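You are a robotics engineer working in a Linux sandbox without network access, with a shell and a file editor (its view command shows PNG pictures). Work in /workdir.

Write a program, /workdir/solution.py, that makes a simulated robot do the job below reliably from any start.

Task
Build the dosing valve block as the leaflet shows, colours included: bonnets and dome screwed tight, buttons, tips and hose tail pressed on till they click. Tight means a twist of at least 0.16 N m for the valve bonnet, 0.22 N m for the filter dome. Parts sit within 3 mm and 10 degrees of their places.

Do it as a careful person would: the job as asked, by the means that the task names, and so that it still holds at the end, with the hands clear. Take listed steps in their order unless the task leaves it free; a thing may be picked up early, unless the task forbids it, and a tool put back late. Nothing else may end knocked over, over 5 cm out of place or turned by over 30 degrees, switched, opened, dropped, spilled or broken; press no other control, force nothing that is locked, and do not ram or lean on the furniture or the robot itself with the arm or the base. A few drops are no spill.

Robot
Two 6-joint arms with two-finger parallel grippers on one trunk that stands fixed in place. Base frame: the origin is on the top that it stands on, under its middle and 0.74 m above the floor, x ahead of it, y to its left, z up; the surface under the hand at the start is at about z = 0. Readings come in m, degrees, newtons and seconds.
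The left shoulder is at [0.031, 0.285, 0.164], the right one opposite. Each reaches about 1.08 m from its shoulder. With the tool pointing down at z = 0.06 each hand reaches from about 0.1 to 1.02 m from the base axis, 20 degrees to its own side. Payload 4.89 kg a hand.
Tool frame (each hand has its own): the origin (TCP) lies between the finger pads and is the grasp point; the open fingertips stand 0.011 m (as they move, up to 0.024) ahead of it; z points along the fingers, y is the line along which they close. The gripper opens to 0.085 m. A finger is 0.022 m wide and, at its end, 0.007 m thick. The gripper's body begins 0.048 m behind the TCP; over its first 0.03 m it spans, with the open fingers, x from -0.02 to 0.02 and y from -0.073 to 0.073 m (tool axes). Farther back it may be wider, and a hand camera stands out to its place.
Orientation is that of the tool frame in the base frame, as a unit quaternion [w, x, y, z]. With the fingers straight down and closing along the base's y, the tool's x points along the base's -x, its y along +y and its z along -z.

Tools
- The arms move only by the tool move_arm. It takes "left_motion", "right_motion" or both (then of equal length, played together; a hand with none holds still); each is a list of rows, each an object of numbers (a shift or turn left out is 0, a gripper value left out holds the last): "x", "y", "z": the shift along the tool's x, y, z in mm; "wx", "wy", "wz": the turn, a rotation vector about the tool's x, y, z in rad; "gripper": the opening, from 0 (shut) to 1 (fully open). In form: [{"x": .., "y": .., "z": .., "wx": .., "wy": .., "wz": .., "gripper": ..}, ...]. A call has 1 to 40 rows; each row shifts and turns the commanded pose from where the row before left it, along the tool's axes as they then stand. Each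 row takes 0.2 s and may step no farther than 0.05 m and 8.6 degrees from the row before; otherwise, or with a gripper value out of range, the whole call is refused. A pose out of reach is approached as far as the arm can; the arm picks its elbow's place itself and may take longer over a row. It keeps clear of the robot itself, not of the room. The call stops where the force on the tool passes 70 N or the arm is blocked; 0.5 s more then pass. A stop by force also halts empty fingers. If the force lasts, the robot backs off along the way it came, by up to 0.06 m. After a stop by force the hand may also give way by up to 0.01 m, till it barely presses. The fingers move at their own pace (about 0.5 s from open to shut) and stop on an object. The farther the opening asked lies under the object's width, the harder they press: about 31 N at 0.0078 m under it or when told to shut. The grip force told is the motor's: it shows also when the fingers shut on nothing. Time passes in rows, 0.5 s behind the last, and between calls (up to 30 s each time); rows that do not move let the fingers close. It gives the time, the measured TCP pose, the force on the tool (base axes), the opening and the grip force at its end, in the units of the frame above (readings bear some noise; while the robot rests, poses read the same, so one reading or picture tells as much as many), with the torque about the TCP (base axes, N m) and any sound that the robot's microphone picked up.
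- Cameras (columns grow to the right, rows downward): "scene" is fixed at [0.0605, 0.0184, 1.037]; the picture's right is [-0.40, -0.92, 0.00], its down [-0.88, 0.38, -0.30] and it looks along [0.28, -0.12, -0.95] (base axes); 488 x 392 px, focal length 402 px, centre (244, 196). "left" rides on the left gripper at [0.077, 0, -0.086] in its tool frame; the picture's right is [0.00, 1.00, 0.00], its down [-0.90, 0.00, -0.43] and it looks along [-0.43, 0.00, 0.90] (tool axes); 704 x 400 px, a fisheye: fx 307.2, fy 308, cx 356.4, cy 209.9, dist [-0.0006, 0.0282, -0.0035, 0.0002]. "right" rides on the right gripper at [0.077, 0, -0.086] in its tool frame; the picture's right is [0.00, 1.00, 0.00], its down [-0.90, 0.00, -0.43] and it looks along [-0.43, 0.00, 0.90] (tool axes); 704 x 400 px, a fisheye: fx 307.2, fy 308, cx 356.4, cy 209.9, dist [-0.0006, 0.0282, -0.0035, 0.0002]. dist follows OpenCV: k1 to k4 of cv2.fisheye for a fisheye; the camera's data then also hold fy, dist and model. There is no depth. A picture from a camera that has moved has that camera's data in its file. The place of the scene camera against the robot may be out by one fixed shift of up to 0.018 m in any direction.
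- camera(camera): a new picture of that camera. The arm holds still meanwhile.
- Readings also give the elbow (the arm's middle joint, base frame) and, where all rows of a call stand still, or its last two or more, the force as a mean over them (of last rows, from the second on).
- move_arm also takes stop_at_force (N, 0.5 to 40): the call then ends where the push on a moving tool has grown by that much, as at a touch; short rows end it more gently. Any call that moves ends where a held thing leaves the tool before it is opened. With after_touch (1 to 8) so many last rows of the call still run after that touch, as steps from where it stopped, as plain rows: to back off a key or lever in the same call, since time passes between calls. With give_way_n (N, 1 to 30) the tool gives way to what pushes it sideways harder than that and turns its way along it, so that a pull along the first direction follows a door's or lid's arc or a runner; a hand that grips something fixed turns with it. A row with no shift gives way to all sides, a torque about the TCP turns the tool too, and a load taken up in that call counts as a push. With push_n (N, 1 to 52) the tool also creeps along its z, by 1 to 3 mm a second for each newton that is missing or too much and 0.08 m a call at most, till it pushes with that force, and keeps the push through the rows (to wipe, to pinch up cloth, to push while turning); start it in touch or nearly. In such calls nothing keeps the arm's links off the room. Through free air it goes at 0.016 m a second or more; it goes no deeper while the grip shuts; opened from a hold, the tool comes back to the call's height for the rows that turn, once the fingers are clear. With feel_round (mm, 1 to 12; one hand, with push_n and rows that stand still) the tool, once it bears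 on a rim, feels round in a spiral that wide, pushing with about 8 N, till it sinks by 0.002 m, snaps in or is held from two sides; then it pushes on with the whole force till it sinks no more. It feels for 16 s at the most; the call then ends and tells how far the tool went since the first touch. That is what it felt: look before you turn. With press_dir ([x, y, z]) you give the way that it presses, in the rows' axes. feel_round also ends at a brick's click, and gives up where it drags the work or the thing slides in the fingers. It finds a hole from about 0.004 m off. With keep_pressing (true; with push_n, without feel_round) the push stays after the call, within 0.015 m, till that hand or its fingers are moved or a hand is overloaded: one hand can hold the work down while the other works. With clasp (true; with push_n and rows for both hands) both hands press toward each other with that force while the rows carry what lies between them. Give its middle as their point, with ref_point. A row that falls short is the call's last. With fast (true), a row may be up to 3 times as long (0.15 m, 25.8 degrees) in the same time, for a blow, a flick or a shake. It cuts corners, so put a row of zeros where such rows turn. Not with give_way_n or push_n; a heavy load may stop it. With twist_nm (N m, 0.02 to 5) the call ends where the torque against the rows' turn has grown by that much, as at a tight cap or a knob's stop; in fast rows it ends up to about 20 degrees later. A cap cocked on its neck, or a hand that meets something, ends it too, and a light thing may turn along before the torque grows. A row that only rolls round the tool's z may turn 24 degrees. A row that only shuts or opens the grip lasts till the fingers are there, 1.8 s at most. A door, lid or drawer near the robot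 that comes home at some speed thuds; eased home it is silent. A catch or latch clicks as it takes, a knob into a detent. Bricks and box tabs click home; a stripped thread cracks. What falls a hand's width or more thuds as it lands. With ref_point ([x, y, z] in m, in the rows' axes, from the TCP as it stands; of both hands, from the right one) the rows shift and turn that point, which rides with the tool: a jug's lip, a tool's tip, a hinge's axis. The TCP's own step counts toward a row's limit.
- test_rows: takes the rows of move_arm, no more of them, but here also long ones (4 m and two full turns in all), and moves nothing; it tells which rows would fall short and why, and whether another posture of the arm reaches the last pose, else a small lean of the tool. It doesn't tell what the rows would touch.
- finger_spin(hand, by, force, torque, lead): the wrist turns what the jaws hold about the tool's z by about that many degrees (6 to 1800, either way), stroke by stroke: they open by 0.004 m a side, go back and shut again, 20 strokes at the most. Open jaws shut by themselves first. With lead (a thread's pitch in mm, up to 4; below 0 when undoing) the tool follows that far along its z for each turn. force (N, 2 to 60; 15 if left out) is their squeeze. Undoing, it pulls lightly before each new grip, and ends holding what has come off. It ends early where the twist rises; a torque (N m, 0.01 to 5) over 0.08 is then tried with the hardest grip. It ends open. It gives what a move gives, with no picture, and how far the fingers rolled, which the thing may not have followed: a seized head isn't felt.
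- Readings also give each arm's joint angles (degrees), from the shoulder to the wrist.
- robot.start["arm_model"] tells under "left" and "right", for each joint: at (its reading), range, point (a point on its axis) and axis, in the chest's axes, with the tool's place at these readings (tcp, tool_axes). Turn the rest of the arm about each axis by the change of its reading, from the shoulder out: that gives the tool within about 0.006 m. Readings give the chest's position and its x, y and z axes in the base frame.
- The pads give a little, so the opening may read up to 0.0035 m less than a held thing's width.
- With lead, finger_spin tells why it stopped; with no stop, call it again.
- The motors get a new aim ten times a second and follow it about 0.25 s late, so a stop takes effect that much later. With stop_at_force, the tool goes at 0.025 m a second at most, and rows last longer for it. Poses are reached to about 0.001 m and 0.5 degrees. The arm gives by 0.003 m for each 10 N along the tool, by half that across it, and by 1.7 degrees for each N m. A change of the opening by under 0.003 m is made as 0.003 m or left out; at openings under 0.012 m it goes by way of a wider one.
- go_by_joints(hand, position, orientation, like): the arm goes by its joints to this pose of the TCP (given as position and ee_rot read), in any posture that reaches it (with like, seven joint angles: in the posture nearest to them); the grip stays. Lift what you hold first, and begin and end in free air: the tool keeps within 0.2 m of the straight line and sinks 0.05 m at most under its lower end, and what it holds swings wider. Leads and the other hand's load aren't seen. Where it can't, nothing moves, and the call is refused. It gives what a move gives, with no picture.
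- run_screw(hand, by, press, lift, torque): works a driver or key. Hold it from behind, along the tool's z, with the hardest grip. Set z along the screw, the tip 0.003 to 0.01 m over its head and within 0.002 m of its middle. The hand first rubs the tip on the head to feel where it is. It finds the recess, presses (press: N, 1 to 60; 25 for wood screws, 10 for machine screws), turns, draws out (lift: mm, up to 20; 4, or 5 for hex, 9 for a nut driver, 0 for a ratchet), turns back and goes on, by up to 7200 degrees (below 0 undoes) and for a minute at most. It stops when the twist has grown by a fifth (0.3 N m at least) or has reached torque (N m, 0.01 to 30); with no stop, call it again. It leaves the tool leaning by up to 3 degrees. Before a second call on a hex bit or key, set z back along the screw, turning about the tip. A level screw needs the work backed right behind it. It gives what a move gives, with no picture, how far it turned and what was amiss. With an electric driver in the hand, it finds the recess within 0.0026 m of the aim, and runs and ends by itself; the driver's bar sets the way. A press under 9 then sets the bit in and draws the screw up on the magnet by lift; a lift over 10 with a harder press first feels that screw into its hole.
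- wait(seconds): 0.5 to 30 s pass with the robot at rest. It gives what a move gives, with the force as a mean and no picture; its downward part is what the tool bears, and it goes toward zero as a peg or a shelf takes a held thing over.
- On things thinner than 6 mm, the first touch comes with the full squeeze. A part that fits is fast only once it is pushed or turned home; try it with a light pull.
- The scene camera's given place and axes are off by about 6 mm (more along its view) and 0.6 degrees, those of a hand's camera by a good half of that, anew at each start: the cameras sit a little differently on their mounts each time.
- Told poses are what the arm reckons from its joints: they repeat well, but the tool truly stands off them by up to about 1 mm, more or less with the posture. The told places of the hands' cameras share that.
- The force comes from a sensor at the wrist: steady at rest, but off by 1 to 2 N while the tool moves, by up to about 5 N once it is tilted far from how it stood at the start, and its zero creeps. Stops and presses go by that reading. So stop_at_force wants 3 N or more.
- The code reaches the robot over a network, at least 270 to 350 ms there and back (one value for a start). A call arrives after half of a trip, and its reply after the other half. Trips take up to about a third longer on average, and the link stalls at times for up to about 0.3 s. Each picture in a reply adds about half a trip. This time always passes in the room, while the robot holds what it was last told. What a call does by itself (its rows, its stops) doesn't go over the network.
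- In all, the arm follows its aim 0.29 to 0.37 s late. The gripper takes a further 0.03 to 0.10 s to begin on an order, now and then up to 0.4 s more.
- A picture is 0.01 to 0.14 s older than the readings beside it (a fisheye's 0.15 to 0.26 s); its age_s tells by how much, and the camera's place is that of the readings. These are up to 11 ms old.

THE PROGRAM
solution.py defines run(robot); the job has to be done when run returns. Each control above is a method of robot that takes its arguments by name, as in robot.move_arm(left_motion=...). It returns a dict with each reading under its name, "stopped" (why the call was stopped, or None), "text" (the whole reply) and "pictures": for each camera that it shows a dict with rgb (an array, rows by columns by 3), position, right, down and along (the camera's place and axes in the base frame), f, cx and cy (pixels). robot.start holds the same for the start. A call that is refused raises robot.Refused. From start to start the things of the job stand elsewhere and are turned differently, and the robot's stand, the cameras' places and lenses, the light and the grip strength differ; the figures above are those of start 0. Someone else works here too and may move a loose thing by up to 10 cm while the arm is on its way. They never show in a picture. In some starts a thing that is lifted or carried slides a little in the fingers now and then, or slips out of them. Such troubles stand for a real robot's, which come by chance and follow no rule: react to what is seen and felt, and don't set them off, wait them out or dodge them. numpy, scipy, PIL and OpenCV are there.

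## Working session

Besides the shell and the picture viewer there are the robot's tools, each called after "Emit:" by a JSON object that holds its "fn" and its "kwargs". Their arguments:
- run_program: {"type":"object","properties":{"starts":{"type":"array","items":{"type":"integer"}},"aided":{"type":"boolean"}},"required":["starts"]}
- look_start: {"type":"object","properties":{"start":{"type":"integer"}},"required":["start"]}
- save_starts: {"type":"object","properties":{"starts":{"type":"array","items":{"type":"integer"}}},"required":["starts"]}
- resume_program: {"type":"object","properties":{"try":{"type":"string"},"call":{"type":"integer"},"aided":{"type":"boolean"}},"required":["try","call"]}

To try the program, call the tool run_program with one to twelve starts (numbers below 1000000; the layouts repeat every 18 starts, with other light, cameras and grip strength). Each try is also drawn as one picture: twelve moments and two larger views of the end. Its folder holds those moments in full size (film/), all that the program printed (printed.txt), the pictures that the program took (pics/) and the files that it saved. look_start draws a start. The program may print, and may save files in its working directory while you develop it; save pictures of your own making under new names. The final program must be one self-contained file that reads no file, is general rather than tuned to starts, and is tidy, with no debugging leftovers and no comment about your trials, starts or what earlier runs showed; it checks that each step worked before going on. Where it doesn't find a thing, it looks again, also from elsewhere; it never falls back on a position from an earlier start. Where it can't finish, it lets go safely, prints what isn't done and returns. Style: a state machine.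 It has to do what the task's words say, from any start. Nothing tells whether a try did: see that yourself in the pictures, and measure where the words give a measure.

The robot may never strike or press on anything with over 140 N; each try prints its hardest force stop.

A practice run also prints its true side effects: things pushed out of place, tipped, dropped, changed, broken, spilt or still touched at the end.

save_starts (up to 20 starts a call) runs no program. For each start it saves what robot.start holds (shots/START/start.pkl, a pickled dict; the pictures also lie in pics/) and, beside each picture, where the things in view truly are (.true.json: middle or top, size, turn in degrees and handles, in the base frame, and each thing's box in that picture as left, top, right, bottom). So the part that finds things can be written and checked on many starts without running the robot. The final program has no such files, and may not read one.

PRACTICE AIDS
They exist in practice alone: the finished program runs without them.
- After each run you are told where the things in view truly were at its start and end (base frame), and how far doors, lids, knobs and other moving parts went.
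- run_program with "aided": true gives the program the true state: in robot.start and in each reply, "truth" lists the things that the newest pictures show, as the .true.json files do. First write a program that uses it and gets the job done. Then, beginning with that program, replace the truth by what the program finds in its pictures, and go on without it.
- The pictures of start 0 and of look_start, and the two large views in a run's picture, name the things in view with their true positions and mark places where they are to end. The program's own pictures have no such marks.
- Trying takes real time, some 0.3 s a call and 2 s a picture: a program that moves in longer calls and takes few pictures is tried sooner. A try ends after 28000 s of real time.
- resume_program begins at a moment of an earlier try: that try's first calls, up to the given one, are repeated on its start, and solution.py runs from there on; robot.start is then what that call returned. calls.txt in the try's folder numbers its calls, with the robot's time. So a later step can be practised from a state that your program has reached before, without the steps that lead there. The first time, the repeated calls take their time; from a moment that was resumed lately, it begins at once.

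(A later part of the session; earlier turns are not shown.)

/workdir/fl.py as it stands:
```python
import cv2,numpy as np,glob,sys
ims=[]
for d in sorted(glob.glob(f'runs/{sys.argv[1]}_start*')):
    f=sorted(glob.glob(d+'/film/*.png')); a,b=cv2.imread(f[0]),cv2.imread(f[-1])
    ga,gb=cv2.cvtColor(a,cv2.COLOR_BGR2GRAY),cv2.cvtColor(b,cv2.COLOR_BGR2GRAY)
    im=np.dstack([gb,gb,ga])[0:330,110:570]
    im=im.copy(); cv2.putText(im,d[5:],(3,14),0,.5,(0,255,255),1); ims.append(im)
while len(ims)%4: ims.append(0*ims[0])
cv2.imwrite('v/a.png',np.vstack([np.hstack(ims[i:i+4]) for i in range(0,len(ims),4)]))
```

Emit:
{"fn": "run_program", "kwargs": {"starts": [900001,900002,900003,900004,900005,900006,900007,900008,900009,900010,900011,900013]}}

```text
start 900001: the program ran to its end; ended at 1381 s after 547 calls; force stops 0; side effects: none; picture: runs/038_start900001/film.png
truly, at the start (base frame, m): valve seat middle [0.305, 0.165, 0.016], turned -90.0 degrees; blue valve stem middle [0.413, 0.22, 0.045], turned -86.0 degrees; valve spring middle [0.494, 0.199, 0.019], turned 16.0 degrees; white nozzle middle [0.35, 0.186, 0.027], turned -46.0 degrees; valve seat middle [0.216, -0.06, 0.016], turned -148.0 degrees; red valve stem middle [0.465, -0.255, 0.045], turned -90.0 degrees; valve spring middle [0.465, -0.325, 0.019], turned -90.0 degrees; black nozzle middle [0.385, -0.255, 0.027], turned -90.0 degrees; inlet filter middle [0.323, -0.298, 0.03], turned 126.0 degrees; bowl gasket middle [0.255, -0.115, 0.019], turned -90.0 degrees; valve bonnet middle [0.365, 0.255, 0.035], turned -90.0 degrees; blue valve button middle [0.275, 0.255, 0.017], turned -90.0 degrees; yellow metering tip middle [0.255, 0.095, 0.026], turned -90.0 degrees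; valve bonnet middle [0.365, -0.345, 0.035], turned -90.0 degrees; red valve button middle [0.275, -0.345, 0.017], turned -90.0 degrees; purple metering tip middle [0.218, -0.16, 0.016], turned 176.0 degrees
truly, at the end (base frame, m): white nozzle middle [0.372, -0.045, 0.044], turned -46.0 degrees; black nozzle middle [0.371, -0.135, 0.044], turned -90.0 degrees; inlet filter middle [0.424, 0.045, 0.074], turned 126.0 degrees; bowl gasket middle [0.423, 0.045, 0.045], turned -165.0 degrees; valve bonnet middle [0.424, -0.045, 0.071], turned -82.0 degrees; blue valve button middle [0.424, -0.045, 0.114], turned -90.0 degrees; yellow metering tip middle [0.372, -0.045, 0.066], turned -90.0 degrees; valve bonnet middle [0.424, -0.135, 0.071], turned -83.0 degrees; red valve button middle [0.424, -0.134, 0.114], turned -90.0 degrees; purple metering tip middle [0.371, -0.135, 0.066], turned 135.0 degrees; filter dome middle [0.424, 0.045, 0.076], turned -97.0 degrees; hose tail middle [0.372, 0.045, 0.054], turned -90.0 degrees; orange team shirt middle [0.404, -0.607, 0.05], its own corners (two of the hem, then the upper outer ends) [[0.486, -0.628, 0.002], [0.452, -0.612, 0.001], [0.502, -0.515, 0.011], [0.47, -0.563, 0.001]], the middle of its top edge [0.387, -0.622, 0.1], 12% lying open; table football ball middle [0.385, 0.405, 0.022], turned 90.0 degrees

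start 900002: the program ran to its end; ended at 1482 s after 607 calls; force stops 0; side effects: none; picture: runs/038_start900002/film.png
truly, at the start (base frame, m): valve seat middle [0.305, 0.115, 0.016], turned -90.0 degrees; blue valve stem middle [0.46, 0.17, 0.045], turned -134.0 degrees; valve spring middle [0.538, 0.14, 0.01], turned -32.0 degrees; white nozzle middle [0.392, 0.171, 0.027], turned 62.0 degrees; valve seat middle [0.288, -0.099, 0.016], turned 6.0 degrees; red valve stem middle [0.465, -0.305, 0.045], turned -90.0 degrees; valve spring middle [0.465, -0.375, 0.019], turned -90.0 degrees; black nozzle middle [0.385, -0.305, 0.027], turned -90.0 degrees; bowl gasket middle [0.255, -0.165, 0.019], turned -90.0 degrees; valve bonnet middle [0.598, 0.165, 0.02], turned 146.0 degrees; blue valve button middle [0.275, 0.205, 0.017], turned -90.0 degrees; yellow metering tip middle [0.255, 0.045, 0.026], turned -90.0 degrees; valve bonnet middle [0.365, -0.395, 0.035], turned -90.0 degrees; red valve button middle [0.275, -0.395, 0.017], turned -90.0 degrees; purple metering tip middle [0.334, -0.341, 0.016], turned 3.0 degrees; filter dome middle [0.435, 0.255, 0.037], turned -90.0 degrees
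truly, at the end (base frame, m): blue valve stem middle [0.425, -0.095, 0.079], turned -134.0 degrees; white nozzle middle [0.373, -0.095, 0.044], turned 69.0 degrees; black nozzle middle [0.373, -0.185, 0.044], turned -90.0 degrees; inlet filter middle [0.425, -0.005, 0.074], turned 63.0 degrees; bowl gasket middle [0.424, -0.005, 0.045], turned -15.0 degrees; valve bonnet middle [0.424, -0.185, 0.071], turned -168.0 degrees; blue valve button middle [0.425, -0.095, 0.114], turned -90.0 degrees; yellow metering tip middle [0.373, -0.095, 0.066], turned -91.0 degrees; valve bonnet middle [0.424, -0.095, 0.071], turned -76.0 degrees; red valve button middle [0.424, -0.185, 0.114], turned -90.0 degrees; purple metering tip middle [0.373, -0.185, 0.066], turned -171.0 degrees; filter dome middle [0.424, -0.005, 0.076], turned -99.0 degrees; hose tail middle [0.372, -0.005, 0.054], turned -90.0 degrees; orange team shirt middle [0.404, -0.657, 0.05], its own corners (two of the hem, then the upper outer ends) [[0.486, -0.678, 0.002], [0.452, -0.662, 0.001], [0.502, -0.565, 0.011], [0.47, -0.613, 0.001]], the middle of its top edge [0.387, -0.672, 0.1], 12% lying open; table football ball middle [0.385, 0.355, 0.022], turned 90.0 degrees

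start 900003: the program ran to its end; ended at 1347 s after 550 calls; force stops 0; side effects: none; picture: runs/038_start900003/film.png
truly, at the start (base frame, m): valve seat middle [0.305, 0.115, 0.016], turned -90.0 degrees; blue valve stem middle [0.493, -0.114, 0.045], turned -111.0 degrees; valve spring middle [0.429, 0.11, 0.019], turned -20.0 degrees; white nozzle middle [0.385, 0.115, 0.027], turned -90.0 degrees; valve seat middle [0.207, -0.18, 0.016], turned -14.0 degrees; red valve stem middle [0.465, -0.305, 0.045], turned -90.0 degrees; valve spring middle [0.465, -0.375, 0.019], turned -90.0 degrees; black nozzle middle [0.385, -0.305, 0.027], turned -90.0 degrees; inlet filter middle [0.219, -0.273, 0.03], turned 98.0 degrees; bowl gasket middle [0.255, -0.165, 0.019], turned -90.0 degrees; valve bonnet middle [0.398, 0.166, 0.029], turned -66.0 degrees; blue valve button middle [0.275, 0.205, 0.017], turned -90.0 degrees; yellow metering tip middle [0.255, 0.045, 0.026], turned -90.0 degrees; valve bonnet middle [0.365, -0.395, 0.035], turned -90.0 degrees; red valve button middle [0.275, -0.395, 0.017], turned -90.0 degrees; purple metering tip middle [0.206, -0.124, 0.016], turned 177.0 degrees
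truly, at the end (base frame, m): blue valve stem middle [0.424, -0.095, 0.079], turned -112.0 degrees; white nozzle middle [0.373, -0.095, 0.044], turned -90.0 degrees; black nozzle middle [0.372, -0.185, 0.044], turned -90.0 degrees; inlet filter middle [0.425, -0.005, 0.074], turned 98.0 degrees; bowl gasket middle [0.424, -0.005, 0.045], turned -15.0 degrees; valve bonnet middle [0.424, -0.185, 0.071], turned -104.0 degrees; blue valve button middle [0.424, -0.095, 0.114], turned -90.0 degrees; yellow metering tip middle [0.373, -0.095, 0.066], turned -90.0 degrees; valve bonnet middle [0.425, -0.095, 0.071], turned -82.0 degrees; red valve button middle [0.424, -0.185, 0.114], turned -90.0 degrees; purple metering tip middle [0.372, -0.185, 0.066], turned 127.0 degrees; filter dome middle [0.425, -0.005, 0.076], turned -98.0 degrees; hose tail middle [0.373, -0.005, 0.054], turned -90.0 degrees; orange team shirt middle [0.404, -0.657, 0.05], its own corners (two of the hem, then the upper outer ends) [[0.486, -0.678, 0.002], [0.452, -0.662, 0.001], [0.502, -0.565, 0.011], [0.47, -0.613, 0.001]], the middle of its top edge [0.387, -0.672, 0.1], 12% lying open; table football ball middle [0.385, 0.355, 0.022], turned 90.0 degrees

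start 900004: the program ran to its end; ended at 1432 s after 601 calls; force stops 0; side effects: none; picture: runs/038_start900004/film.png
truly, at the start (base frame, m): valve seat middle [0.305, 0.215, 0.016], turned -90.0 degrees; blue valve stem middle [0.355, 0.226, 0.045], turned 158.0 degrees; valve spring middle [0.463, 0.27, 0.019], turned -105.0 degrees; white nozzle middle [0.426, 0.229, 0.027], turned 38.0 degrees; valve seat middle [0.135, -0.209, 0.007], turned 128.0 degrees; red valve stem middle [0.465, -0.205, 0.045], turned -90.0 degrees; valve spring middle [0.465, -0.275, 0.019], turned -90.0 degrees; black nozzle middle [0.385, -0.205, 0.027], turned -90.0 degrees; inlet filter middle [0.168, -0.042, 0.021], turned 160.0 degrees; bowl gasket middle [0.255, -0.065, 0.019], turned -90.0 degrees; valve bonnet middle [0.553, 0.309, 0.02], turned 13.0 degrees; blue valve button middle [0.275, 0.305, 0.017], turned -90.0 degrees; yellow metering tip middle [0.255, 0.145, 0.026], turned -90.0 degrees; valve bonnet middle [0.365, -0.295, 0.035], turned -90.0 degrees; red valve button middle [0.275, -0.295, 0.017], turned -90.0 degrees; purple metering tip middle [0.223, -0.208, 0.016], turned -118.0 degrees
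truly, at the end (base frame, m): blue valve stem middle [0.424, 0.005, 0.079], turned 157.0 degrees; white nozzle middle [0.373, 0.005, 0.044], turned 38.0 degrees; black nozzle middle [0.372, -0.085, 0.044], turned -91.0 degrees; inlet filter middle [0.425, 0.095, 0.074], turned 145.0 degrees; bowl gasket middle [0.424, 0.096, 0.045], turned -15.0 degrees; valve bonnet middle [0.424, -0.085, 0.071], turned -37.0 degrees; blue valve button middle [0.424, 0.005, 0.114], turned -90.0 degrees; yellow metering tip middle [0.373, 0.005, 0.066], turned -90.0 degrees; valve bonnet middle [0.424, 0.005, 0.071], turned -82.0 degrees; red valve button middle [0.424, -0.084, 0.114], turned -90.0 degrees; purple metering tip middle [0.372, -0.085, 0.066], turned 152.0 degrees; filter dome middle [0.424, 0.095, 0.076], turned -99.0 degrees; hose tail middle [0.372, 0.095, 0.054], turned -90.0 degrees; orange team shirt middle [0.404, -0.557, 0.05], its own corners (two of the hem, then the upper outer ends) [[0.486, -0.578, 0.002], [0.452, -0.562, 0.001], [0.502, -0.465, 0.011], [0.47, -0.513, 0.001]], the middle of its top edge [0.387, -0.572, 0.1], 12% lying open

start 900005: the program ran to its end; ended at 1476 s after 614 calls; force stops 0; side effects: none; picture: runs/038_start900005/film.png
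truly, at the start (base frame, m): valve seat middle [0.305, 0.115, 0.016], turned -90.0 degrees; blue valve stem middle [0.491, -0.075, 0.045], turned 40.0 degrees; valve spring middle [0.497, 0.083, 0.019], turned -153.0 degrees; white nozzle middle [0.419, 0.206, 0.027], turned 165.0 degrees; valve seat middle [0.196, -0.22, 0.016], turned 63.0 degrees; red valve stem middle [0.465, -0.305, 0.045], turned -90.0 degrees; valve spring middle [0.465, -0.375, 0.019], turned -90.0 degrees; black nozzle middle [0.385, -0.305, 0.027], turned -90.0 degrees; inlet filter middle [0.321, -0.235, 0.03], turned -167.0 degrees; bowl gasket middle [0.255, -0.165, 0.019], turned -90.0 degrees; valve bonnet middle [0.553, 0.174, 0.02], turned -123.0 degrees; blue valve button middle [0.275, 0.205, 0.017], turned -90.0 degrees; yellow metering tip middle [0.255, 0.045, 0.026], turned -90.0 degrees; valve bonnet middle [0.365, -0.395, 0.035], turned -90.0 degrees; red valve button middle [0.275, -0.395, 0.017], turned -90.0 degrees; purple metering tip middle [0.179, -0.138, 0.007], turned 138.0 degrees
truly, at the end (base frame, m): blue valve stem middle [0.425, -0.096, 0.079], turned 41.0 degrees; white nozzle middle [0.373, -0.095, 0.044], turned 164.0 degrees; black nozzle middle [0.373, -0.185, 0.044], turned -90.0 degrees; inlet filter middle [0.424, -0.005, 0.074], turned -167.0 degrees; bowl gasket middle [0.424, -0.004, 0.045], turned -14.0 degrees; valve bonnet middle [0.424, -0.185, 0.071], turned 60.0 degrees; blue valve button middle [0.425, -0.096, 0.114], turned -91.0 degrees; yellow metering tip middle [0.373, -0.095, 0.066], turned -90.0 degrees; valve bonnet middle [0.424, -0.095, 0.071], turned -83.0 degrees; red valve button middle [0.424, -0.185, 0.114], turned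 -90.0 degrees; purple metering tip middle [0.373, -0.185, 0.066], turned -97.0 degrees; filter dome middle [0.424, -0.005, 0.076], turned -100.0 degrees; hose tail middle [0.372, -0.005, 0.054], turned -90.0 degrees; orange team shirt middle [0.404, -0.657, 0.05], its own corners (two of the hem, then the upper outer ends) [[0.486, -0.678, 0.002], [0.452, -0.662, 0.001], [0.502, -0.565, 0.011], [0.47, -0.613, 0.001]], the middle of its top edge [0.387, -0.672, 0.1], 12% lying open; table football ball middle [0.385, 0.355, 0.022], turned 90.0 degrees

start 900006: the program ran to its end; ended at 1569 s after 670 calls; force stops 0; side effects: none; picture: runs/038_start900006/film.png
truly, at the start (base frame, m): valve seat middle [0.305, 0.115, 0.016], turned -90.0 degrees; blue valve stem middle [0.425, 0.205, 0.045], turned -175.0 degrees; valve spring middle [0.355, 0.148, 0.019], turned 92.0 degrees; white nozzle middle [0.487, 0.145, 0.027], turned -90.0 degrees; valve seat middle [0.188, -0.317, 0.012], turned -170.0 degrees; red valve stem middle [0.465, -0.305, 0.045], turned -90.0 degrees; valve spring middle [0.465, -0.375, 0.019], turned -90.0 degrees; black nozzle middle [0.385, -0.305, 0.027], turned -90.0 degrees; inlet filter middle [0.319, -0.264, 0.03], turned -73.0 degrees; bowl gasket middle [0.255, -0.165, 0.019], turned -90.0 degrees; valve bonnet middle [0.442, 0.097, 0.029], turned -51.0 degrees; blue valve button middle [0.275, 0.205, 0.017], turned -90.0 degrees; yellow metering tip middle [0.255, 0.045, 0.026], turned -90.0 degrees; valve bonnet middle [0.365, -0.395, 0.035], turned -90.0 degrees; red valve button middle [0.275, -0.395, 0.017], turned -90.0 degrees; purple metering tip middle [0.169, -0.264, 0.007], turned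 21.0 degrees
truly, at the end (base frame, m): blue valve stem middle [0.424, -0.095, 0.079], turned -176.0 degrees; white nozzle middle [0.372, -0.095, 0.044], turned -89.0 degrees; black nozzle middle [0.372, -0.185, 0.044], turned -89.0 degrees; inlet filter middle [0.425, -0.005, 0.074], turned -73.0 degrees; bowl gasket middle [0.425, -0.005, 0.045], turned -12.0 degrees; valve bonnet middle [0.424, -0.095, 0.071], turned 51.0 degrees; blue valve button middle [0.424, -0.095, 0.114], turned -90.0 degrees; yellow metering tip middle [0.372, -0.095, 0.066], turned -90.0 degrees; valve bonnet middle [0.424, -0.185, 0.071], turned -77.0 degrees; red valve button middle [0.423, -0.185, 0.114], turned -90.0 degrees; purple metering tip middle [0.372, -0.185, 0.066], turned -177.0 degrees; filter dome middle [0.424, -0.005, 0.076], turned -100.0 degrees; hose tail middle [0.372, -0.005, 0.054], turned -90.0 degrees; orange team shirt middle [0.404, -0.657, 0.05], its own corners (two of the hem, then the upper outer ends) [[0.486, -0.678, 0.002], [0.452, -0.662, 0.001], [0.502, -0.565, 0.011], [0.47, -0.613, 0.001]], the middle of its top edge [0.387, -0.672, 0.1], 12% lying open; table football ball middle [0.385, 0.355, 0.022], turned 90.0 degrees

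start 900007: the program ran to its end; ended at 1523 s after 617 calls; force stops 0; side effects: none; picture: runs/038_start900007/film.png
truly, at the start (base frame, m): valve seat middle [0.255, 0.115, 0.016], turned -90.0 degrees; blue valve stem middle [0.444, -0.094, 0.045], turned -158.0 degrees; valve spring middle [0.427, 0.132, 0.019], turned -105.0 degrees; white nozzle middle [0.311, 0.147, 0.027], turned 21.0 degrees; valve seat middle [0.276, -0.277, 0.016], turned -179.0 degrees; red valve stem middle [0.415, -0.305, 0.045], turned -90.0 degrees; valve spring middle [0.415, -0.375, 0.019], turned -90.0 degrees; black nozzle middle [0.335, -0.305, 0.027], turned -90.0 degrees; inlet filter middle [0.151, -0.163, 0.03], turned 172.0 degrees; bowl gasket middle [0.205, -0.165, 0.019], turned -90.0 degrees; valve bonnet middle [0.498, 0.149, 0.019], turned -64.0 degrees; blue valve button middle [0.225, 0.205, 0.017], turned -90.0 degrees; yellow metering tip middle [0.205, 0.045, 0.026], turned -90.0 degrees; valve bonnet middle [0.315, -0.395, 0.035], turned -90.0 degrees; red valve button middle [0.225, -0.395, 0.017], turned -90.0 degrees; purple metering tip middle [0.131, -0.119, 0.007], turned -158.0 degrees
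truly, at the end (base frame, m): blue valve stem middle [0.375, -0.095, 0.079], turned -158.0 degrees; white nozzle middle [0.323, -0.094, 0.044], turned 22.0 degrees; black nozzle middle [0.323, -0.185, 0.044], turned -90.0 degrees; inlet filter middle [0.374, -0.006, 0.074], turned 171.0 degrees; bowl gasket middle [0.374, -0.004, 0.045], turned -15.0 degrees; valve bonnet middle [0.375, -0.185, 0.071], turned -5.0 degrees; blue valve button middle [0.375, -0.095, 0.114], turned -103.0 degrees; yellow metering tip middle [0.323, -0.094, 0.066], turned -65.0 degrees; valve bonnet middle [0.375, -0.095, 0.071], turned -82.0 degrees; red valve button middle [0.374, -0.185, 0.114], turned -82.0 degrees; purple metering tip middle [0.323, -0.185, 0.066], turned 30.0 degrees; filter dome middle [0.375, -0.005, 0.076], turned -97.0 degrees; hose tail middle [0.323, -0.005, 0.054], turned -90.0 degrees; orange team shirt middle [0.354, -0.657, 0.05], its own corners (two of the hem, then the upper outer ends) [[0.436, -0.678, 0.002], [0.402, -0.662, 0.001], [0.452, -0.565, 0.011], [0.42, -0.613, 0.001]], the middle of its top edge [0.337, -0.672, 0.1], 12% lying open; table football ball middle [0.335, 0.355, 0.022], turned 90.0 degrees

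start 900008: the program ran to its end; ended at 1379 s after 578 calls; force stops 0; side effects: none; picture: runs/038_start900008/film.png
truly, at the start (base frame, m): valve seat middle [0.255, 0.215, 0.016], turned -90.0 degrees; blue valve stem middle [0.361, 0.198, 0.045], turned 32.0 degrees; valve spring middle [0.316, 0.262, 0.019], turned -109.0 degrees; white nozzle middle [0.32, 0.188, 0.027], turned -16.0 degrees; valve seat middle [0.266, 0.009, 0.016], turned -17.0 degrees; red valve stem middle [0.415, -0.205, 0.045], turned -90.0 degrees; valve spring middle [0.415, -0.275, 0.019], turned -90.0 degrees; black nozzle middle [0.335, -0.205, 0.027], turned -90.0 degrees; inlet filter middle [0.266, -0.09, 0.03], turned 26.0 degrees; bowl gasket middle [0.205, -0.065, 0.019], turned -90.0 degrees; valve bonnet middle [0.456, 0.244, 0.028], turned -63.0 degrees; blue valve button middle [0.225, 0.305, 0.017], turned -90.0 degrees; yellow metering tip middle [0.205, 0.145, 0.026], turned -90.0 degrees; valve bonnet middle [0.315, -0.295, 0.035], turned -90.0 degrees; red valve button middle [0.225, -0.295, 0.017], turned -90.0 degrees; purple metering tip middle [0.128, -0.037, 0.007], turned -13.0 degrees
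truly, at the end (base frame, m): blue valve stem middle [0.374, 0.005, 0.079], turned 32.0 degrees; white nozzle middle [0.322, 0.005, 0.044], turned -20.0 degrees; red valve stem middle [0.374, -0.085, 0.079], turned -114.0 degrees; black nozzle middle [0.322, -0.085, 0.044], turned -91.0 degrees; inlet filter middle [0.374, 0.095, 0.074], turned 27.0 degrees; bowl gasket middle [0.374, 0.096, 0.045], turned -15.0 degrees; valve bonnet middle [0.374, -0.085, 0.071], turned -65.0 degrees; blue valve button middle [0.374, 0.005, 0.114], turned -76.0 degrees; yellow metering tip middle [0.322, 0.005, 0.066], turned -90.0 degrees; valve bonnet middle [0.374, 0.005, 0.071], turned -81.0 degrees; red valve button middle [0.374, -0.085, 0.114], turned -90.0 degrees; purple metering tip middle [0.322, -0.085, 0.066], turned 148.0 degrees; filter dome middle [0.374, 0.095, 0.076], turned -106.0 degrees; hose tail middle [0.322, 0.095, 0.054], turned -85.0 degrees; orange team shirt middle [0.354, -0.557, 0.05], its own corners (two of the hem, then the upper outer ends) [[0.436, -0.578, 0.002], [0.402, -0.562, 0.001], [0.452, -0.465, 0.011], [0.42, -0.513, 0.001]], the middle of its top edge [0.337, -0.572, 0.1], 12% lying open; table football ball middle [0.335, 0.455, 0.022], turned 90.0 degrees

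start 900009: the program ran to its end; ended at 1698 s after 712 calls; force stops 0; side effects: none; picture: runs/038_start900009/film.png
truly, at the start (base frame, m): valve seat middle [0.305, 0.115, 0.016], turned -90.0 degrees; blue valve stem middle [0.497, -0.194, 0.045], turned -14.0 degrees; valve spring middle [0.422, 0.093, 0.019], turned 51.0 degrees; white nozzle middle [0.547, 0.18, 0.011], turned -72.0 degrees; valve seat middle [0.213, -0.098, 0.016], turned -53.0 degrees; red valve stem middle [0.465, -0.305, 0.045], turned -90.0 degrees; valve spring middle [0.465, -0.375, 0.019], turned -90.0 degrees; black nozzle middle [0.385, -0.305, 0.027], turned -90.0 degrees; inlet filter middle [0.243, -0.3, 0.03], turned -85.0 degrees; bowl gasket middle [0.255, -0.165, 0.019], turned -90.0 degrees; valve bonnet middle [0.406, 0.156, 0.029], turned -69.0 degrees; blue valve button middle [0.275, 0.205, 0.017], turned -90.0 degrees; yellow metering tip middle [0.255, 0.045, 0.026], turned -90.0 degrees; valve bonnet middle [0.365, -0.395, 0.035], turned -90.0 degrees; red valve button middle [0.275, -0.395, 0.017], turned -90.0 degrees; purple metering tip middle [0.161, -0.209, 0.007], turned -137.0 degrees
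truly, at the end (base frame, m): blue valve stem middle [0.424, -0.096, 0.079], turned -8.0 degrees; white nozzle middle [0.373, -0.095, 0.044], turned -66.0 degrees; black nozzle middle [0.372, -0.186, 0.044], turned -113.0 degrees; inlet filter middle [0.425, -0.005, 0.074], turned -115.0 degrees; bowl gasket middle [0.424, -0.006, 0.045], turned -15.0 degrees; valve bonnet middle [0.424, -0.185, 0.071], turned -1.0 degrees; blue valve button middle [0.424, -0.096, 0.114], turned -90.0 degrees; yellow metering tip middle [0.373, -0.095, 0.066], turned -90.0 degrees; valve bonnet middle [0.424, -0.095, 0.071], turned -82.0 degrees; red valve button middle [0.424, -0.185, 0.114], turned -90.0 degrees; purple metering tip middle [0.372, -0.186, 0.066], turned 174.0 degrees; filter dome middle [0.424, -0.005, 0.076], turned -100.0 degrees; hose tail middle [0.372, -0.005, 0.054], turned -89.0 degrees; orange team shirt middle [0.404, -0.657, 0.05], its own corners (two of the hem, then the upper outer ends) [[0.486, -0.678, 0.002], [0.452, -0.662, 0.001], [0.502, -0.565, 0.011], [0.47, -0.613, 0.001]], the middle of its top edge [0.387, -0.672, 0.1], 12% lying open; table football ball middle [0.385, 0.355, 0.022], turned 90.0 degrees

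start 900010: the program ran to its end; ended at 1329 s after 551 calls; force stops 0; side effects: none; picture: runs/038_start900010/film.png
truly, at the start (base frame, m): valve seat middle [0.305, 0.215, 0.016], turned -90.0 degrees; blue valve stem middle [0.492, 0.086, 0.045], turned -128.0 degrees; valve spring middle [0.372, 0.196, 0.019], turned -159.0 degrees; white nozzle middle [0.555, 0.3, 0.018], turned 137.0 degrees; valve seat middle [0.124, -0.217, 0.007], turned -159.0 degrees; red valve stem middle [0.465, -0.205, 0.045], turned -90.0 degrees; valve spring middle [0.465, -0.275, 0.019], turned -90.0 degrees; black nozzle middle [0.385, -0.205, 0.027], turned -90.0 degrees; inlet filter middle [0.245, -0.239, 0.03], turned 87.0 degrees; bowl gasket middle [0.255, -0.065, 0.019], turned -90.0 degrees; valve bonnet middle [0.402, 0.276, 0.029], turned -124.0 degrees; blue valve button middle [0.275, 0.305, 0.017], turned -90.0 degrees; yellow metering tip middle [0.255, 0.145, 0.026], turned -90.0 degrees; valve bonnet middle [0.365, -0.295, 0.035], turned -90.0 degrees; red valve button middle [0.275, -0.295, 0.017], turned -90.0 degrees; purple metering tip middle [0.232, -0.172, 0.016], turned 110.0 degrees
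truly, at the end (base frame, m): blue valve stem middle [0.423, 0.006, 0.079], turned -128.0 degrees; white nozzle middle [0.372, 0.005, 0.044], turned 139.0 degrees; black nozzle middle [0.372, -0.085, 0.044], turned -100.0 degrees; inlet filter middle [0.424, 0.095, 0.074], turned 87.0 degrees; bowl gasket middle [0.424, 0.095, 0.045], turned -15.0 degrees; valve bonnet middle [0.424, -0.085, 0.071], turned -9.0 degrees; blue valve button middle [0.423, 0.006, 0.114], turned -91.0 degrees; yellow metering tip middle [0.372, 0.005, 0.066], turned -90.0 degrees; valve bonnet middle [0.424, 0.005, 0.071], turned -82.0 degrees; red valve button middle [0.424, -0.084, 0.114], turned -90.0 degrees; purple metering tip middle [0.372, -0.085, 0.066], turned -148.0 degrees; filter dome middle [0.424, 0.095, 0.076], turned -97.0 degrees; hose tail middle [0.372, 0.095, 0.054], turned -90.0 degrees; orange team shirt middle [0.404, -0.557, 0.05], its own corners (two of the hem, then the upper outer ends) [[0.486, -0.578, 0.002], [0.452, -0.562, 0.001], [0.502, -0.465, 0.011], [0.47, -0.513, 0.001]], the middle of its top edge [0.387, -0.572, 0.1], 12% lying open; table football ball middle [0.385, 0.455, 0.022], turned 90.0 degrees

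start 900011: the program ran to its end; ended at 1503 s after 608 calls; force stops 0; side effects: none; picture: runs/038_start900011/film.png
truly, at the start (base frame, m): valve seat middle [0.305, 0.115, 0.016], turned -90.0 degrees; blue valve stem middle [0.415, 0.084, 0.045], turned -55.0 degrees; valve spring middle [0.489, 0.135, 0.019], turned 37.0 degrees; white nozzle middle [0.542, 0.199, 0.018], turned -31.0 degrees; valve seat middle [0.276, -0.342, 0.016], turned -36.0 degrees; red valve stem middle [0.465, -0.305, 0.045], turned -90.0 degrees; valve spring middle [0.465, -0.375, 0.019], turned -90.0 degrees; black nozzle middle [0.385, -0.305, 0.027], turned -90.0 degrees; inlet filter middle [0.173, -0.166, 0.01], turned 91.0 degrees; bowl gasket middle [0.255, -0.165, 0.019], turned -90.0 degrees; valve bonnet middle [0.381, 0.147, 0.029], turned 1.0 degrees; blue valve button middle [0.275, 0.205, 0.017], turned -90.0 degrees; yellow metering tip middle [0.255, 0.045, 0.026], turned -90.0 degrees; valve bonnet middle [0.365, -0.395, 0.035], turned -90.0 degrees; red valve button middle [0.275, -0.395, 0.017], turned -90.0 degrees; purple metering tip middle [0.185, -0.22, 0.008], turned 166.0 degrees
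truly, at the end (base frame, m): blue valve stem middle [0.424, -0.095, 0.079], turned -55.0 degrees; white nozzle middle [0.373, -0.095, 0.044], turned -30.0 degrees; black nozzle middle [0.373, -0.185, 0.044], turned -91.0 degrees; inlet filter middle [0.424, -0.005, 0.074], turned 102.0 degrees; bowl gasket middle [0.424, -0.005, 0.045], turned -15.0 degrees; valve bonnet middle [0.425, -0.185, 0.071], turned 119.0 degrees; blue valve button middle [0.424, -0.095, 0.114], turned -90.0 degrees; yellow metering tip middle [0.373, -0.095, 0.066], turned -97.0 degrees; valve bonnet middle [0.424, -0.095, 0.071], turned -82.0 degrees; red valve button middle [0.424, -0.184, 0.114], turned -90.0 degrees; purple metering tip middle [0.373, -0.185, 0.066], turned -99.0 degrees; filter dome middle [0.424, -0.005, 0.076], turned -100.0 degrees; hose tail middle [0.372, -0.005, 0.054], turned -90.0 degrees; orange team shirt middle [0.404, -0.657, 0.05], its own corners (two of the hem, then the upper outer ends) [[0.486, -0.678, 0.002], [0.452, -0.662, 0.001], [0.502, -0.565, 0.011], [0.47, -0.613, 0.001]], the middle of its top edge [0.387, -0.672, 0.1], 12% lying open; table football ball middle [0.385, 0.355, 0.022], turned 90.0 degrees

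start 900013: the program ran to its end; ended at 1435 s after 583 calls; force stops 0; side effects: none; picture: runs/038_start900013/film.png
truly, at the start (base frame, m): valve seat middle [0.255, 0.115, 0.016], turned -90.0 degrees; blue valve stem middle [0.442, -0.076, 0.045], turned 150.0 degrees; valve spring middle [0.436, 0.197, 0.019], turned 61.0 degrees; white nozzle middle [0.31, 0.092, 0.027], turned 144.0 degrees; valve seat middle [0.278, -0.336, 0.016], turned -155.0 degrees; red valve stem middle [0.415, -0.305, 0.045], turned -90.0 degrees; valve spring middle [0.415, -0.375, 0.019], turned -90.0 degrees; black nozzle middle [0.335, -0.305, 0.027], turned -90.0 degrees; inlet filter middle [0.268, -0.083, 0.03], turned 158.0 degrees; bowl gasket middle [0.205, -0.165, 0.019], turned -90.0 degrees; valve bonnet middle [0.34, 0.178, 0.029], turned 35.0 degrees; blue valve button middle [0.225, 0.205, 0.017], turned -90.0 degrees; yellow metering tip middle [0.205, 0.045, 0.026], turned -90.0 degrees; valve bonnet middle [0.315, -0.395, 0.035], turned -90.0 degrees; red valve button middle [0.225, -0.395, 0.017], turned -90.0 degrees; purple metering tip middle [0.128, -0.317, 0.007], turned -166.0 degrees
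truly, at the end (base frame, m): blue valve stem middle [0.374, -0.095, 0.079], turned 150.0 degrees; white nozzle middle [0.323, -0.095, 0.044], turned 172.0 degrees; black nozzle middle [0.322, -0.185, 0.044], turned -90.0 degrees; inlet filter middle [0.374, -0.004, 0.074], turned 159.0 degrees; bowl gasket middle [0.375, -0.005, 0.045], turned -15.0 degrees; valve bonnet middle [0.374, -0.185, 0.071], turned -66.0 degrees; blue valve button middle [0.374, -0.095, 0.114], turned -90.0 degrees; yellow metering tip middle [0.323, -0.095, 0.066], turned -90.0 degrees; valve bonnet middle [0.374, -0.095, 0.071], turned -83.0 degrees; red valve button middle [0.374, -0.185, 0.114], turned -90.0 degrees; purple metering tip middle [0.322, -0.185, 0.066], turned -150.0 degrees; filter dome middle [0.374, -0.005, 0.076], turned -101.0 degrees; hose tail middle [0.322, -0.005, 0.054], turned -90.0 degrees; orange team shirt middle [0.354, -0.657, 0.05], its own corners (two of the hem, then the upper outer ends) [[0.436, -0.678, 0.002], [0.402, -0.662, 0.001], [0.452, -0.565, 0.011], [0.42, -0.613, 0.001]], the middle of its top edge [0.337, -0.672, 0.1], 12% lying open; table football ball middle [0.335, 0.355, 0.022], turned 90.0 degrees
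```

```bash
cd /workdir; cmp solution.py good_038.py && cmp solution.py runs/038_start900013/solution.py && echo same; wc -c runs/038_start*/printed.txt | tail -1; python fl.py 038; python - <<'E'
import glob,re,os
for d in sorted(glob.glob('runs/038_start*')):
    C=[l.split() for l in open(d+'/calls.txt')]
    C=[(int(c[0]),float(c[1]),c[3]) for c in C if c and c[0].isdigit()]
    s=''.join({'camera':'C','move_arm':'m','test_rows':'t','finger_spin':'S'}.get(c[2],'?') for c in C)
    print(d[9:],len(C)); print('  ',s[56:])
E
```

```text
same
0 total
start900001 547
   tmmmtCmmmtmCmmmmmmmmtmmmCtmmmtCmmmtmCmmmmmtmmmCtmtmmmtCmmmtmCmmmmmtmmmCtmtmmmtCmmmtmCmmmmmmtmmmCtmtmmmtCmmmtmCmmmmmtmmmCtmtmmmtCmmmtmCmmmmmtmmmCtmCtmCtmmmtCmmmtmCmmmmtmmmCtmtmCtmCtmmmtCmmmtmCmmmmtmmmCtmCtmCtmmmtCmmmtmCmmmmmmSSmmtmmmtCmmmtmCmmmmmmSmmtmtmmmtCmmmtmCmmmmmmSSmmtmtmmmtCmmmtmCmmmmmtmmmCtmtmmmtCmmmtmCmmmmmtmmmCtmtmmmtCmmmtmCmmmmmtmmmCtmtmmmtCmmmtmCmmmmmtmmmCtmmmtCmmmtmCmmmmmtmmmmmmtmmmCtmtmmmtCmmmtmCmmmmmtmmmCtmCtmCtmCtmtmmmtCmmmtmCmmmmtmmmCtmCtmCtmmmtCmmmtmCmmmmmtmmmmmmtmmmCtm
start900002 607
   tmmmtCmmmtmCmmmmmtmmmCtmtmmmtCmmmtmCmmmmmtmmmCtmmmtCmmmmtmmmCtmCtmCtmCtmCtmmmtCmmmtmCmmmmmtmmmCtmtmmmtCmmmtmCmmmmmmtmmmCtmtmmmtCmmmtmCmmmmmtmmmCtmtmCtmCtmmmtCmmmtmCmmmmmtmmmCtmCtmCtmmmtCmmmtmCmmmmtmmmCtmtmCtmCtmmmtCmmmtmCmmmmtmmmCtmCtmCtmmmtCmmmtmCmmmmmmSmmtmtmmmtCmmmtmCmmmmmmSSmmtmtmmmCtmCtmCtmmmtCmmmtmCmmmmtmmmCtmCtmCtmmmtCmmmtmCmmmmtmmmCtmCtmmmtCmmmtmCmmmmmmSmmtmmmtCmmmtmCmmmmmtmmmCtmtmmmtCmmmtmCmmmmmtmmmCtmtmmmtCmmmtmCmmmmmtmmmCtmtmmmtCmmmtmCmmmmmtmmmCtmmmtCmmmtmCmmmmmtmmmmmmtmmmCtmmmtCmmmtmCmmmmmtmmmCtmCtmCtmCtmmmtCmmmtmCmmmmmtmmmmmmtmmmCtm
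start900003 550
   tmmmtCmmmtmCmmmmmmtmmmCtmmmtCmmmtmCmmmmmtmmmCtmtmmmtCmmmtmCmmmmmtmmmCtmtmmmtCmmmtmCmmmmmtmmmCtmmmtCmmmtmCmmmmmtmmmCtmmmtCmmmtmCmmmmmtmmmCtmCtmCtmtmmmtCmmmtmCmmmmtmmmCtmtmCtmCtmmmtCmmmtmCmmmmtmmmCtmtmmmtCmmmmtmCmmmmmmSmmtmtmmmtCmmmtmCmmmmmmSSmmtmtmmmCtmCtmCtmmmtCmmmtmCmmmmtmmmCtmCtmmmtCmmmtmCmmmmmmSmmtmmmtCmmmmtmCmmmmmtmmmCtmtmmmtCmmmtmCmmmmmtmmmCtmtmmmtCmmmtmCmmmmmtmmmCtmtmmmtCmmmtmCmmmmmtmmmCtmCtmCtmmmtCmmmtmCmmmmmtmmmmmmtmmmCtmmmtCmmmtmCmmmmmtmmmCtmCtmCtmCtmmmtCmmmtmmCmmmmmtmmmmmmtmmmCtm
start900004 601
   tmmmtCmmmtmCmmmmmmmmtmmmCtmmmtCmmmtmCmmmmmtmmmCtmtmmmtCmmmtmCmmmmmtmmmCtmmmtCmmmmtmCmmmmmmtmmmCtmmmtCmmmtmCmmmmmtmmmCtmtmmmtCmmmtmCmmmmmtmmmCtmtmCtmCtmmmtCmmmtmCmmmmtmmmCtmtmCtmCtmmmtCmmmtmCmmmmtmmmCtmtmmmtCtmmmCtmCtmCtmCtmCtmmmtCmmmtmCmmmmmmSSmmtmtmmmtCmmmtmCmmmmmmSSmmtmtmmmCtmCtmCtmmmtCmmmtmCmmmmtmmmCtmCtmmmtCmmmtmCmmmmmmSmmtmmmtCmmmtmCmmmmmtmmmCtmtmmmtCmmmtmCmmmmmtmmmCtmtmmmtCmmmtmCmmmmmtmmmCtmtmmmtCmmmmtmCmmmmmtmmmCtmmmtCmmmtmCmmmmmtmmmmmmtmmmCtmtmmmtCmmmtmCmmmmmtmmmCtmtmCtmCtmCtmmmtCmmmtmCmmmmtmmmCtmCtmCtmmmtCmmmtmCmmmmmtmmmmmmtmmmCtm
start900005 614
   tmmmtCmmmtmCmmmmmmmmmmmmtmmmCtmmmtCmmmtmCmmmmmtmmmCtmtmmmtCmmmtmCmmmmmtmmmCtmtmmmtCmmmtmCmmmmmmtmmmCtmmmtCmmmtmCmmmmmtmmmCtmmmtCmmmtmCmmmmmtmmmCtmCtmCtmmmtCmmmtmCmmmmtmmmCtmCtmCtmCtmCtmCtmCtmCtmtmmmtCmmmtmCmmmmtmmmCtmmmtCmmmtmCmmmmmmSmmtmtmmmtCmmmtmCmmmmmmSSmmtmtmmmCtmCtmCtmmmtCmmmtmCmmmmtmmmCtmCtmCtmmmtCmmmtmCmmmmtmmmCtmCtmmmtCmmmtmCmmmmmmSmmtmmmtCmmmtmCmmmmmtmmmCtmtmmmtCmmmtmCmmmmmtmmmCtmtmmmtCmmmtmCmmmmmtmmmCtmtmmmtCmmmtmCmmmmmtmmmCtmmmtCmmmtmCmmmmmtmmmmmmtmmmCtmmmtCmmmtmCmmmmmtmmmCtmCtmCtmCtmmmtCmmmtmCmmmmtmmmCtmCtmCtmmmtCmmmtmmCmmmmmtmmmmmmtmmmCtm
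start900006 670
   tmmmtCmmmtmCmmmmtmmmCtmCtmCtmCtmmmmmmmmmmtmmmCtmCtmCtmtmmmtCmmmtmCmmmmmtmmmCtmtmCtmCtmCtmmmtCmmmtmmtmmmCtmCtmCtmmmtCmmmtmCmmmmmmtmmmCtmCtmCtmCtmmmmmmtmmmCtmCtmCtmmmtCmmmtmCmmmmmtmmmCtmtmmmtCmmmtmCmmmmmtmmmCtmtmmmtCmmmtmCmmmmmtmmmCtmCtmCtmmmtCmmmtmCmmmmtmmmCtmtmCtmCtmmmtCmmmtmCmmmmtmmmCtmCtmCtmmmtCmmmtmCmmmmmmSmmtmtmmmtCtmmmCtmCtmCtmCtmCtmtmmmtCmmmmtmCmmmmtmmmCtmCtmmmtCmmmtmCmmmmmmSmmtmtmCtmCtmCtmmmtCmmmtmCmmmmmmSSmmtmtmmmtCmmmtmCmmmmmtmmmCtmtmmmtCmmmtmCmmmmmtmmmCtmtmmmtCmmmtmCmmmmmtmmmCtmtmmmtCmmmtmCmmmmmtmmmCtmCtmCtmmmtCmmmtmCmmmmmtmmmmmmtmmmCtmmmtCmmmtmCmmmmmtmmmCtmCtmCtmCtmmmmtCmmmtmCmmmmmtmmmmmmmtmmmCtm
start900007 617
   tmmmtCmmmtmCmmmmtmmmCtmtmmmtCmmmtmCmmmmmtmmmCtmtmmmtCmmmtmCmmmmmtmmmCtmmmtCmmmtmCmmmmmtmmmCtmmmtCmmmtmCmmmmmtmmmCtmmmtCmmmtmCmmmmmtmmmCtmtmCtmCtmmmtCmmmtmCmmmmCmmmmtmmmCtmtmCtmCtmmmtCmmmtmCmmmmtmmmCtmtmmmtCmmmtmCmmmmmmSmmtmtmmmtCmmmtmCmmmmmmSSmmtmtmmmCtmCtmCtmmmtCmmmtmCmmmmtmmmCtmCtmCtmmmtCmmmtmCmmmmtmmmCtmCtmmmtCmmmtmCmmmmmmSmmtmmmtCmmmtmCmmmmmtmmmCtmtmmmtCmmmtmCmmmmmtmmmCtmtmmmtCmmmtmCmmmmmtmmmCtmtmmmtCmmmtmCmmmmmtmmmCtmmmtCmmmtmCmmmmmtmmmmmmtmmmCtmmmtCmmmtmCmmmmmtmmmCtmCtmCtmCtmmmtmmmtmmmCtmCtmCtmmmtCmmmtmCmmmmtmmmCtmCtmCtmmmtCmmmtmCmmmmmtmmmmmmtmmmCtm
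start900008 578
   tmmmtCmmmtmCmmmmtmmmCtmmmtCmmmtmCmmmmmtmmmCtmtmmmtCmmmtmCmmmmmtmmmCtmmmtCmmmtmCmmmmmtmmmCtmmmtCmmmtmCmmmmmtmmmCtmtmmmtCmmmtmCmmmmmtmmmCtmtmCtmCtmmmtCmmmtmCmmmmtmmmCtmtmCtmCtmmmtCmmmtmCmmmmtmmmCtmtmCtmCtmmmtCmmmtmCmmmmmmSSmmtmtmmmtCmmmtmCmmmmmmSSmmtmtmmmCtmCtmCtmmmtCmmmtmCmmmmtmmmCtmCtmmmtCmmmtmCmmmmmmSmmtmmmtCmmmtmCmmmmmtmmmCtmtmmmtCmmmtmCmmmmmtmmmCtmtmmmtCmmmtmCmmmmmtmmmCtmtmmmtCmmmtmCmmmmmtmmmCtmCtmCtmmmtCmmmtmmtmmmCtmCtmCtmtmmmtCmmmtmCmmmmmtmmmmmmtmmmCtmmmtCmmmtmCmmmmmtmmmCtmCtmCtmmCtmmmtCmmmtmCmmmmmtmmmmmmtmmmCtm
start900009 712
   tmmmtCmmmtmCmmmmmmmmmmmmtmmmCtmtmmmtCmmmtmCmmmmmmtmmmCtmmmtCmmmtmCmmmmmmtmmmCtmtmmmtCmmmtmCmmmmmtmmmCtmmmtCmmmtmCmmmmmmmtmmmCtmmmtCmmmtmCmmmmmtmmmCtmCtmCtmtmmmtCmmmtmCmmmmtmmmCtmCtmCtmCtmCtmCtmCtmCtmCtmtmCtmCtmmmtCmmmtmCmmmmtmmmCtmtmCtmCtmmmtCmmmtmCmmmmmmSmmtmtmmmtCmmmtmCmmmmmmSSmmtmtmmmCtmCtmCtmmmtCmmmtmmtmmmCtmCtmCtmCtmCtmCtmmmtCmmmtmCmmmmtmmmCtmCtmmmtCmmmtmCmmmmmmSmmtmmmtCmmmtmCmmmmmtmmmCtmtmmmtCmmmtmCmmmmmtmmmCtmtmCtmCtmCtmmmtCmmmtmCmmmmmtmmmCtmtmmmtCmmmtmmtmmmCtmCtmCtmCtmCtmmmtCmmmtmCmmmmtmmmCtmCtmCtmmmtCmmmtmCmmmmmtmmmCtmCtmCtmmmtCmmmtmCmmmmmtmmmmmmtmmmCtmmmtCmmmtmCmmmmmtmmmCtmCtmCtmCtmmmtCmmmtmCmmmmtmmmCtmCtmCtmmmtCmmmtmmCmmmmmtmmmmmmtmmmCtm
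start900010 551
   tmmmtCmmmtmCmmmmtmmmCtmmmtCmmmtmCmmmmmmtmmmCtmtmmmtCmmmtmCmmmmmtmmmCtmtmmmtCmmmtmCmmmmmtmmmCtmtmmmtCmmmtmCmmmmmtmmmCtmtmmmtCmmmtmCmmmmmtmmmCtmCtmCtmmmtCmmmtmCmmmmtmmmCtmtmCtmCtmmmtCmmmtmCmmmmtmmmCtmmmtCmmmtmCmmmmmmSSmmtmtmmmtCmmmtmCmmmmmmSSmmtmtmmmCtmCtmCtmmmtCmmmtmCmmmmtmmmCtmCtmmmtCmmmtmCmmmmmmSmmtmmmtCmmmtmCmmmmmtmmmCtmtmmmtCmmmtmCmmmmmtmmmCtmtmmmtCmmmtmCmmmmmtmmmCtmtmCtmCtmmmtCmmmtmCmmmmmtmmmCtmmmtCmmmtmCmmmmmtmmmmmmtmmmCtmtmmmtCmmmtmCmmmmmtmmmCtmCtmCtmCmtmmmtCmmmtmCmmmmmmtmmmmmmtmmmCtm
start900011 608
   tmmmtCmmmtmCmmmmtmmmCtmmmtCmmmtmCmmmmmtmmmCtmtmmmtCmmmtmCmmmmmtmmmCtmCtmCttmCtmtmmmtCmmmtmCmmmmmtmmmCtmtmmmtCmmmtmCmmmmmtmmmCtmtmmmtCmmmtmCmmmmmtmmmCtmtmCtmCtmmmtCmmmtmCmmmmtmmmCtmtmCtmCtmmmtCmmmtmCmmmmtmmmCtmtmCtmCtmmmtCmmmtmCmmmmmmSmmtmtmmmtCmmmtmCmmmmmmSSmmtmtmmmCtmCtmCtmmmtCmmmtmCmmmmtmmmCtmCtmmmtCmmmmtmCmmmmmmSmmtmmmtCmmmtmCmmmmmtmmmCtmtmmmtCmmmtmCmmmmmtmmmCtmtmmmtCmmmtmCmmmmmtmmmCtmtmmmtCmmmtmCmmmmmtmmmCtmmmtCmmmtmCmmmmmtmmmmmmtmmmCtmmmtCmmmtmCmmmmmtmmmCtmCtmCtmCtmmmtmmmtmmmCtmCtmmCtmmmtCmmmtmCmmmmtmmmCtmCtmCtmmmtCmmmtmCmmmmmmtmmmmmmtmmmCtm
start900013 583
   tmmmtCmmmmtmCmmmmmmmmmtmmmCtmtmmmtCmmmtmCmmmmmtmmmCtmtmmmtCmmmtmCmmmmmtmmmCtmmmtCmmmtmCmmmmmtmmmCtmmmtCmmmtmCmmmmmtmmmCtmmmtCmmmtmCmmmmmtmmmCtmtmCtmCtmmmtCmmmtmCmmmmtmmmCtmtmCtmCtmmmtCmmmtmCmmmmtmmmCtmtmCtmCtmmmtCmmmtmCmmmmmmSmmtmtmmmtCmmmtmCmmmmmmSSmmtmtmmmCtmCtmCtmmmtCmmmtmCmmmmtmmmCtmCtmmmtCmmmtmCmmmmmmSmmtmmmtCmmmtmCmmmmmtmmmCtmtmmmtCmmmtmCmmmmmtmmmCtmtmmmtCmmmtmCmmmmmtmmmCtmtmCtmCtmmmtCmmmtmCmmmmmtmmmCtmmmtCmmmtmCmmmmmtmmmmmmtmmmCtmmmtCmmmtmCmmmmmtmmmCtmCtmCtmCtmmmtCmmmtmCmmmtmmmCtmCtmCtmmmtCmmmtmCmmmmmtmmmmmmtmmmCtm
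```

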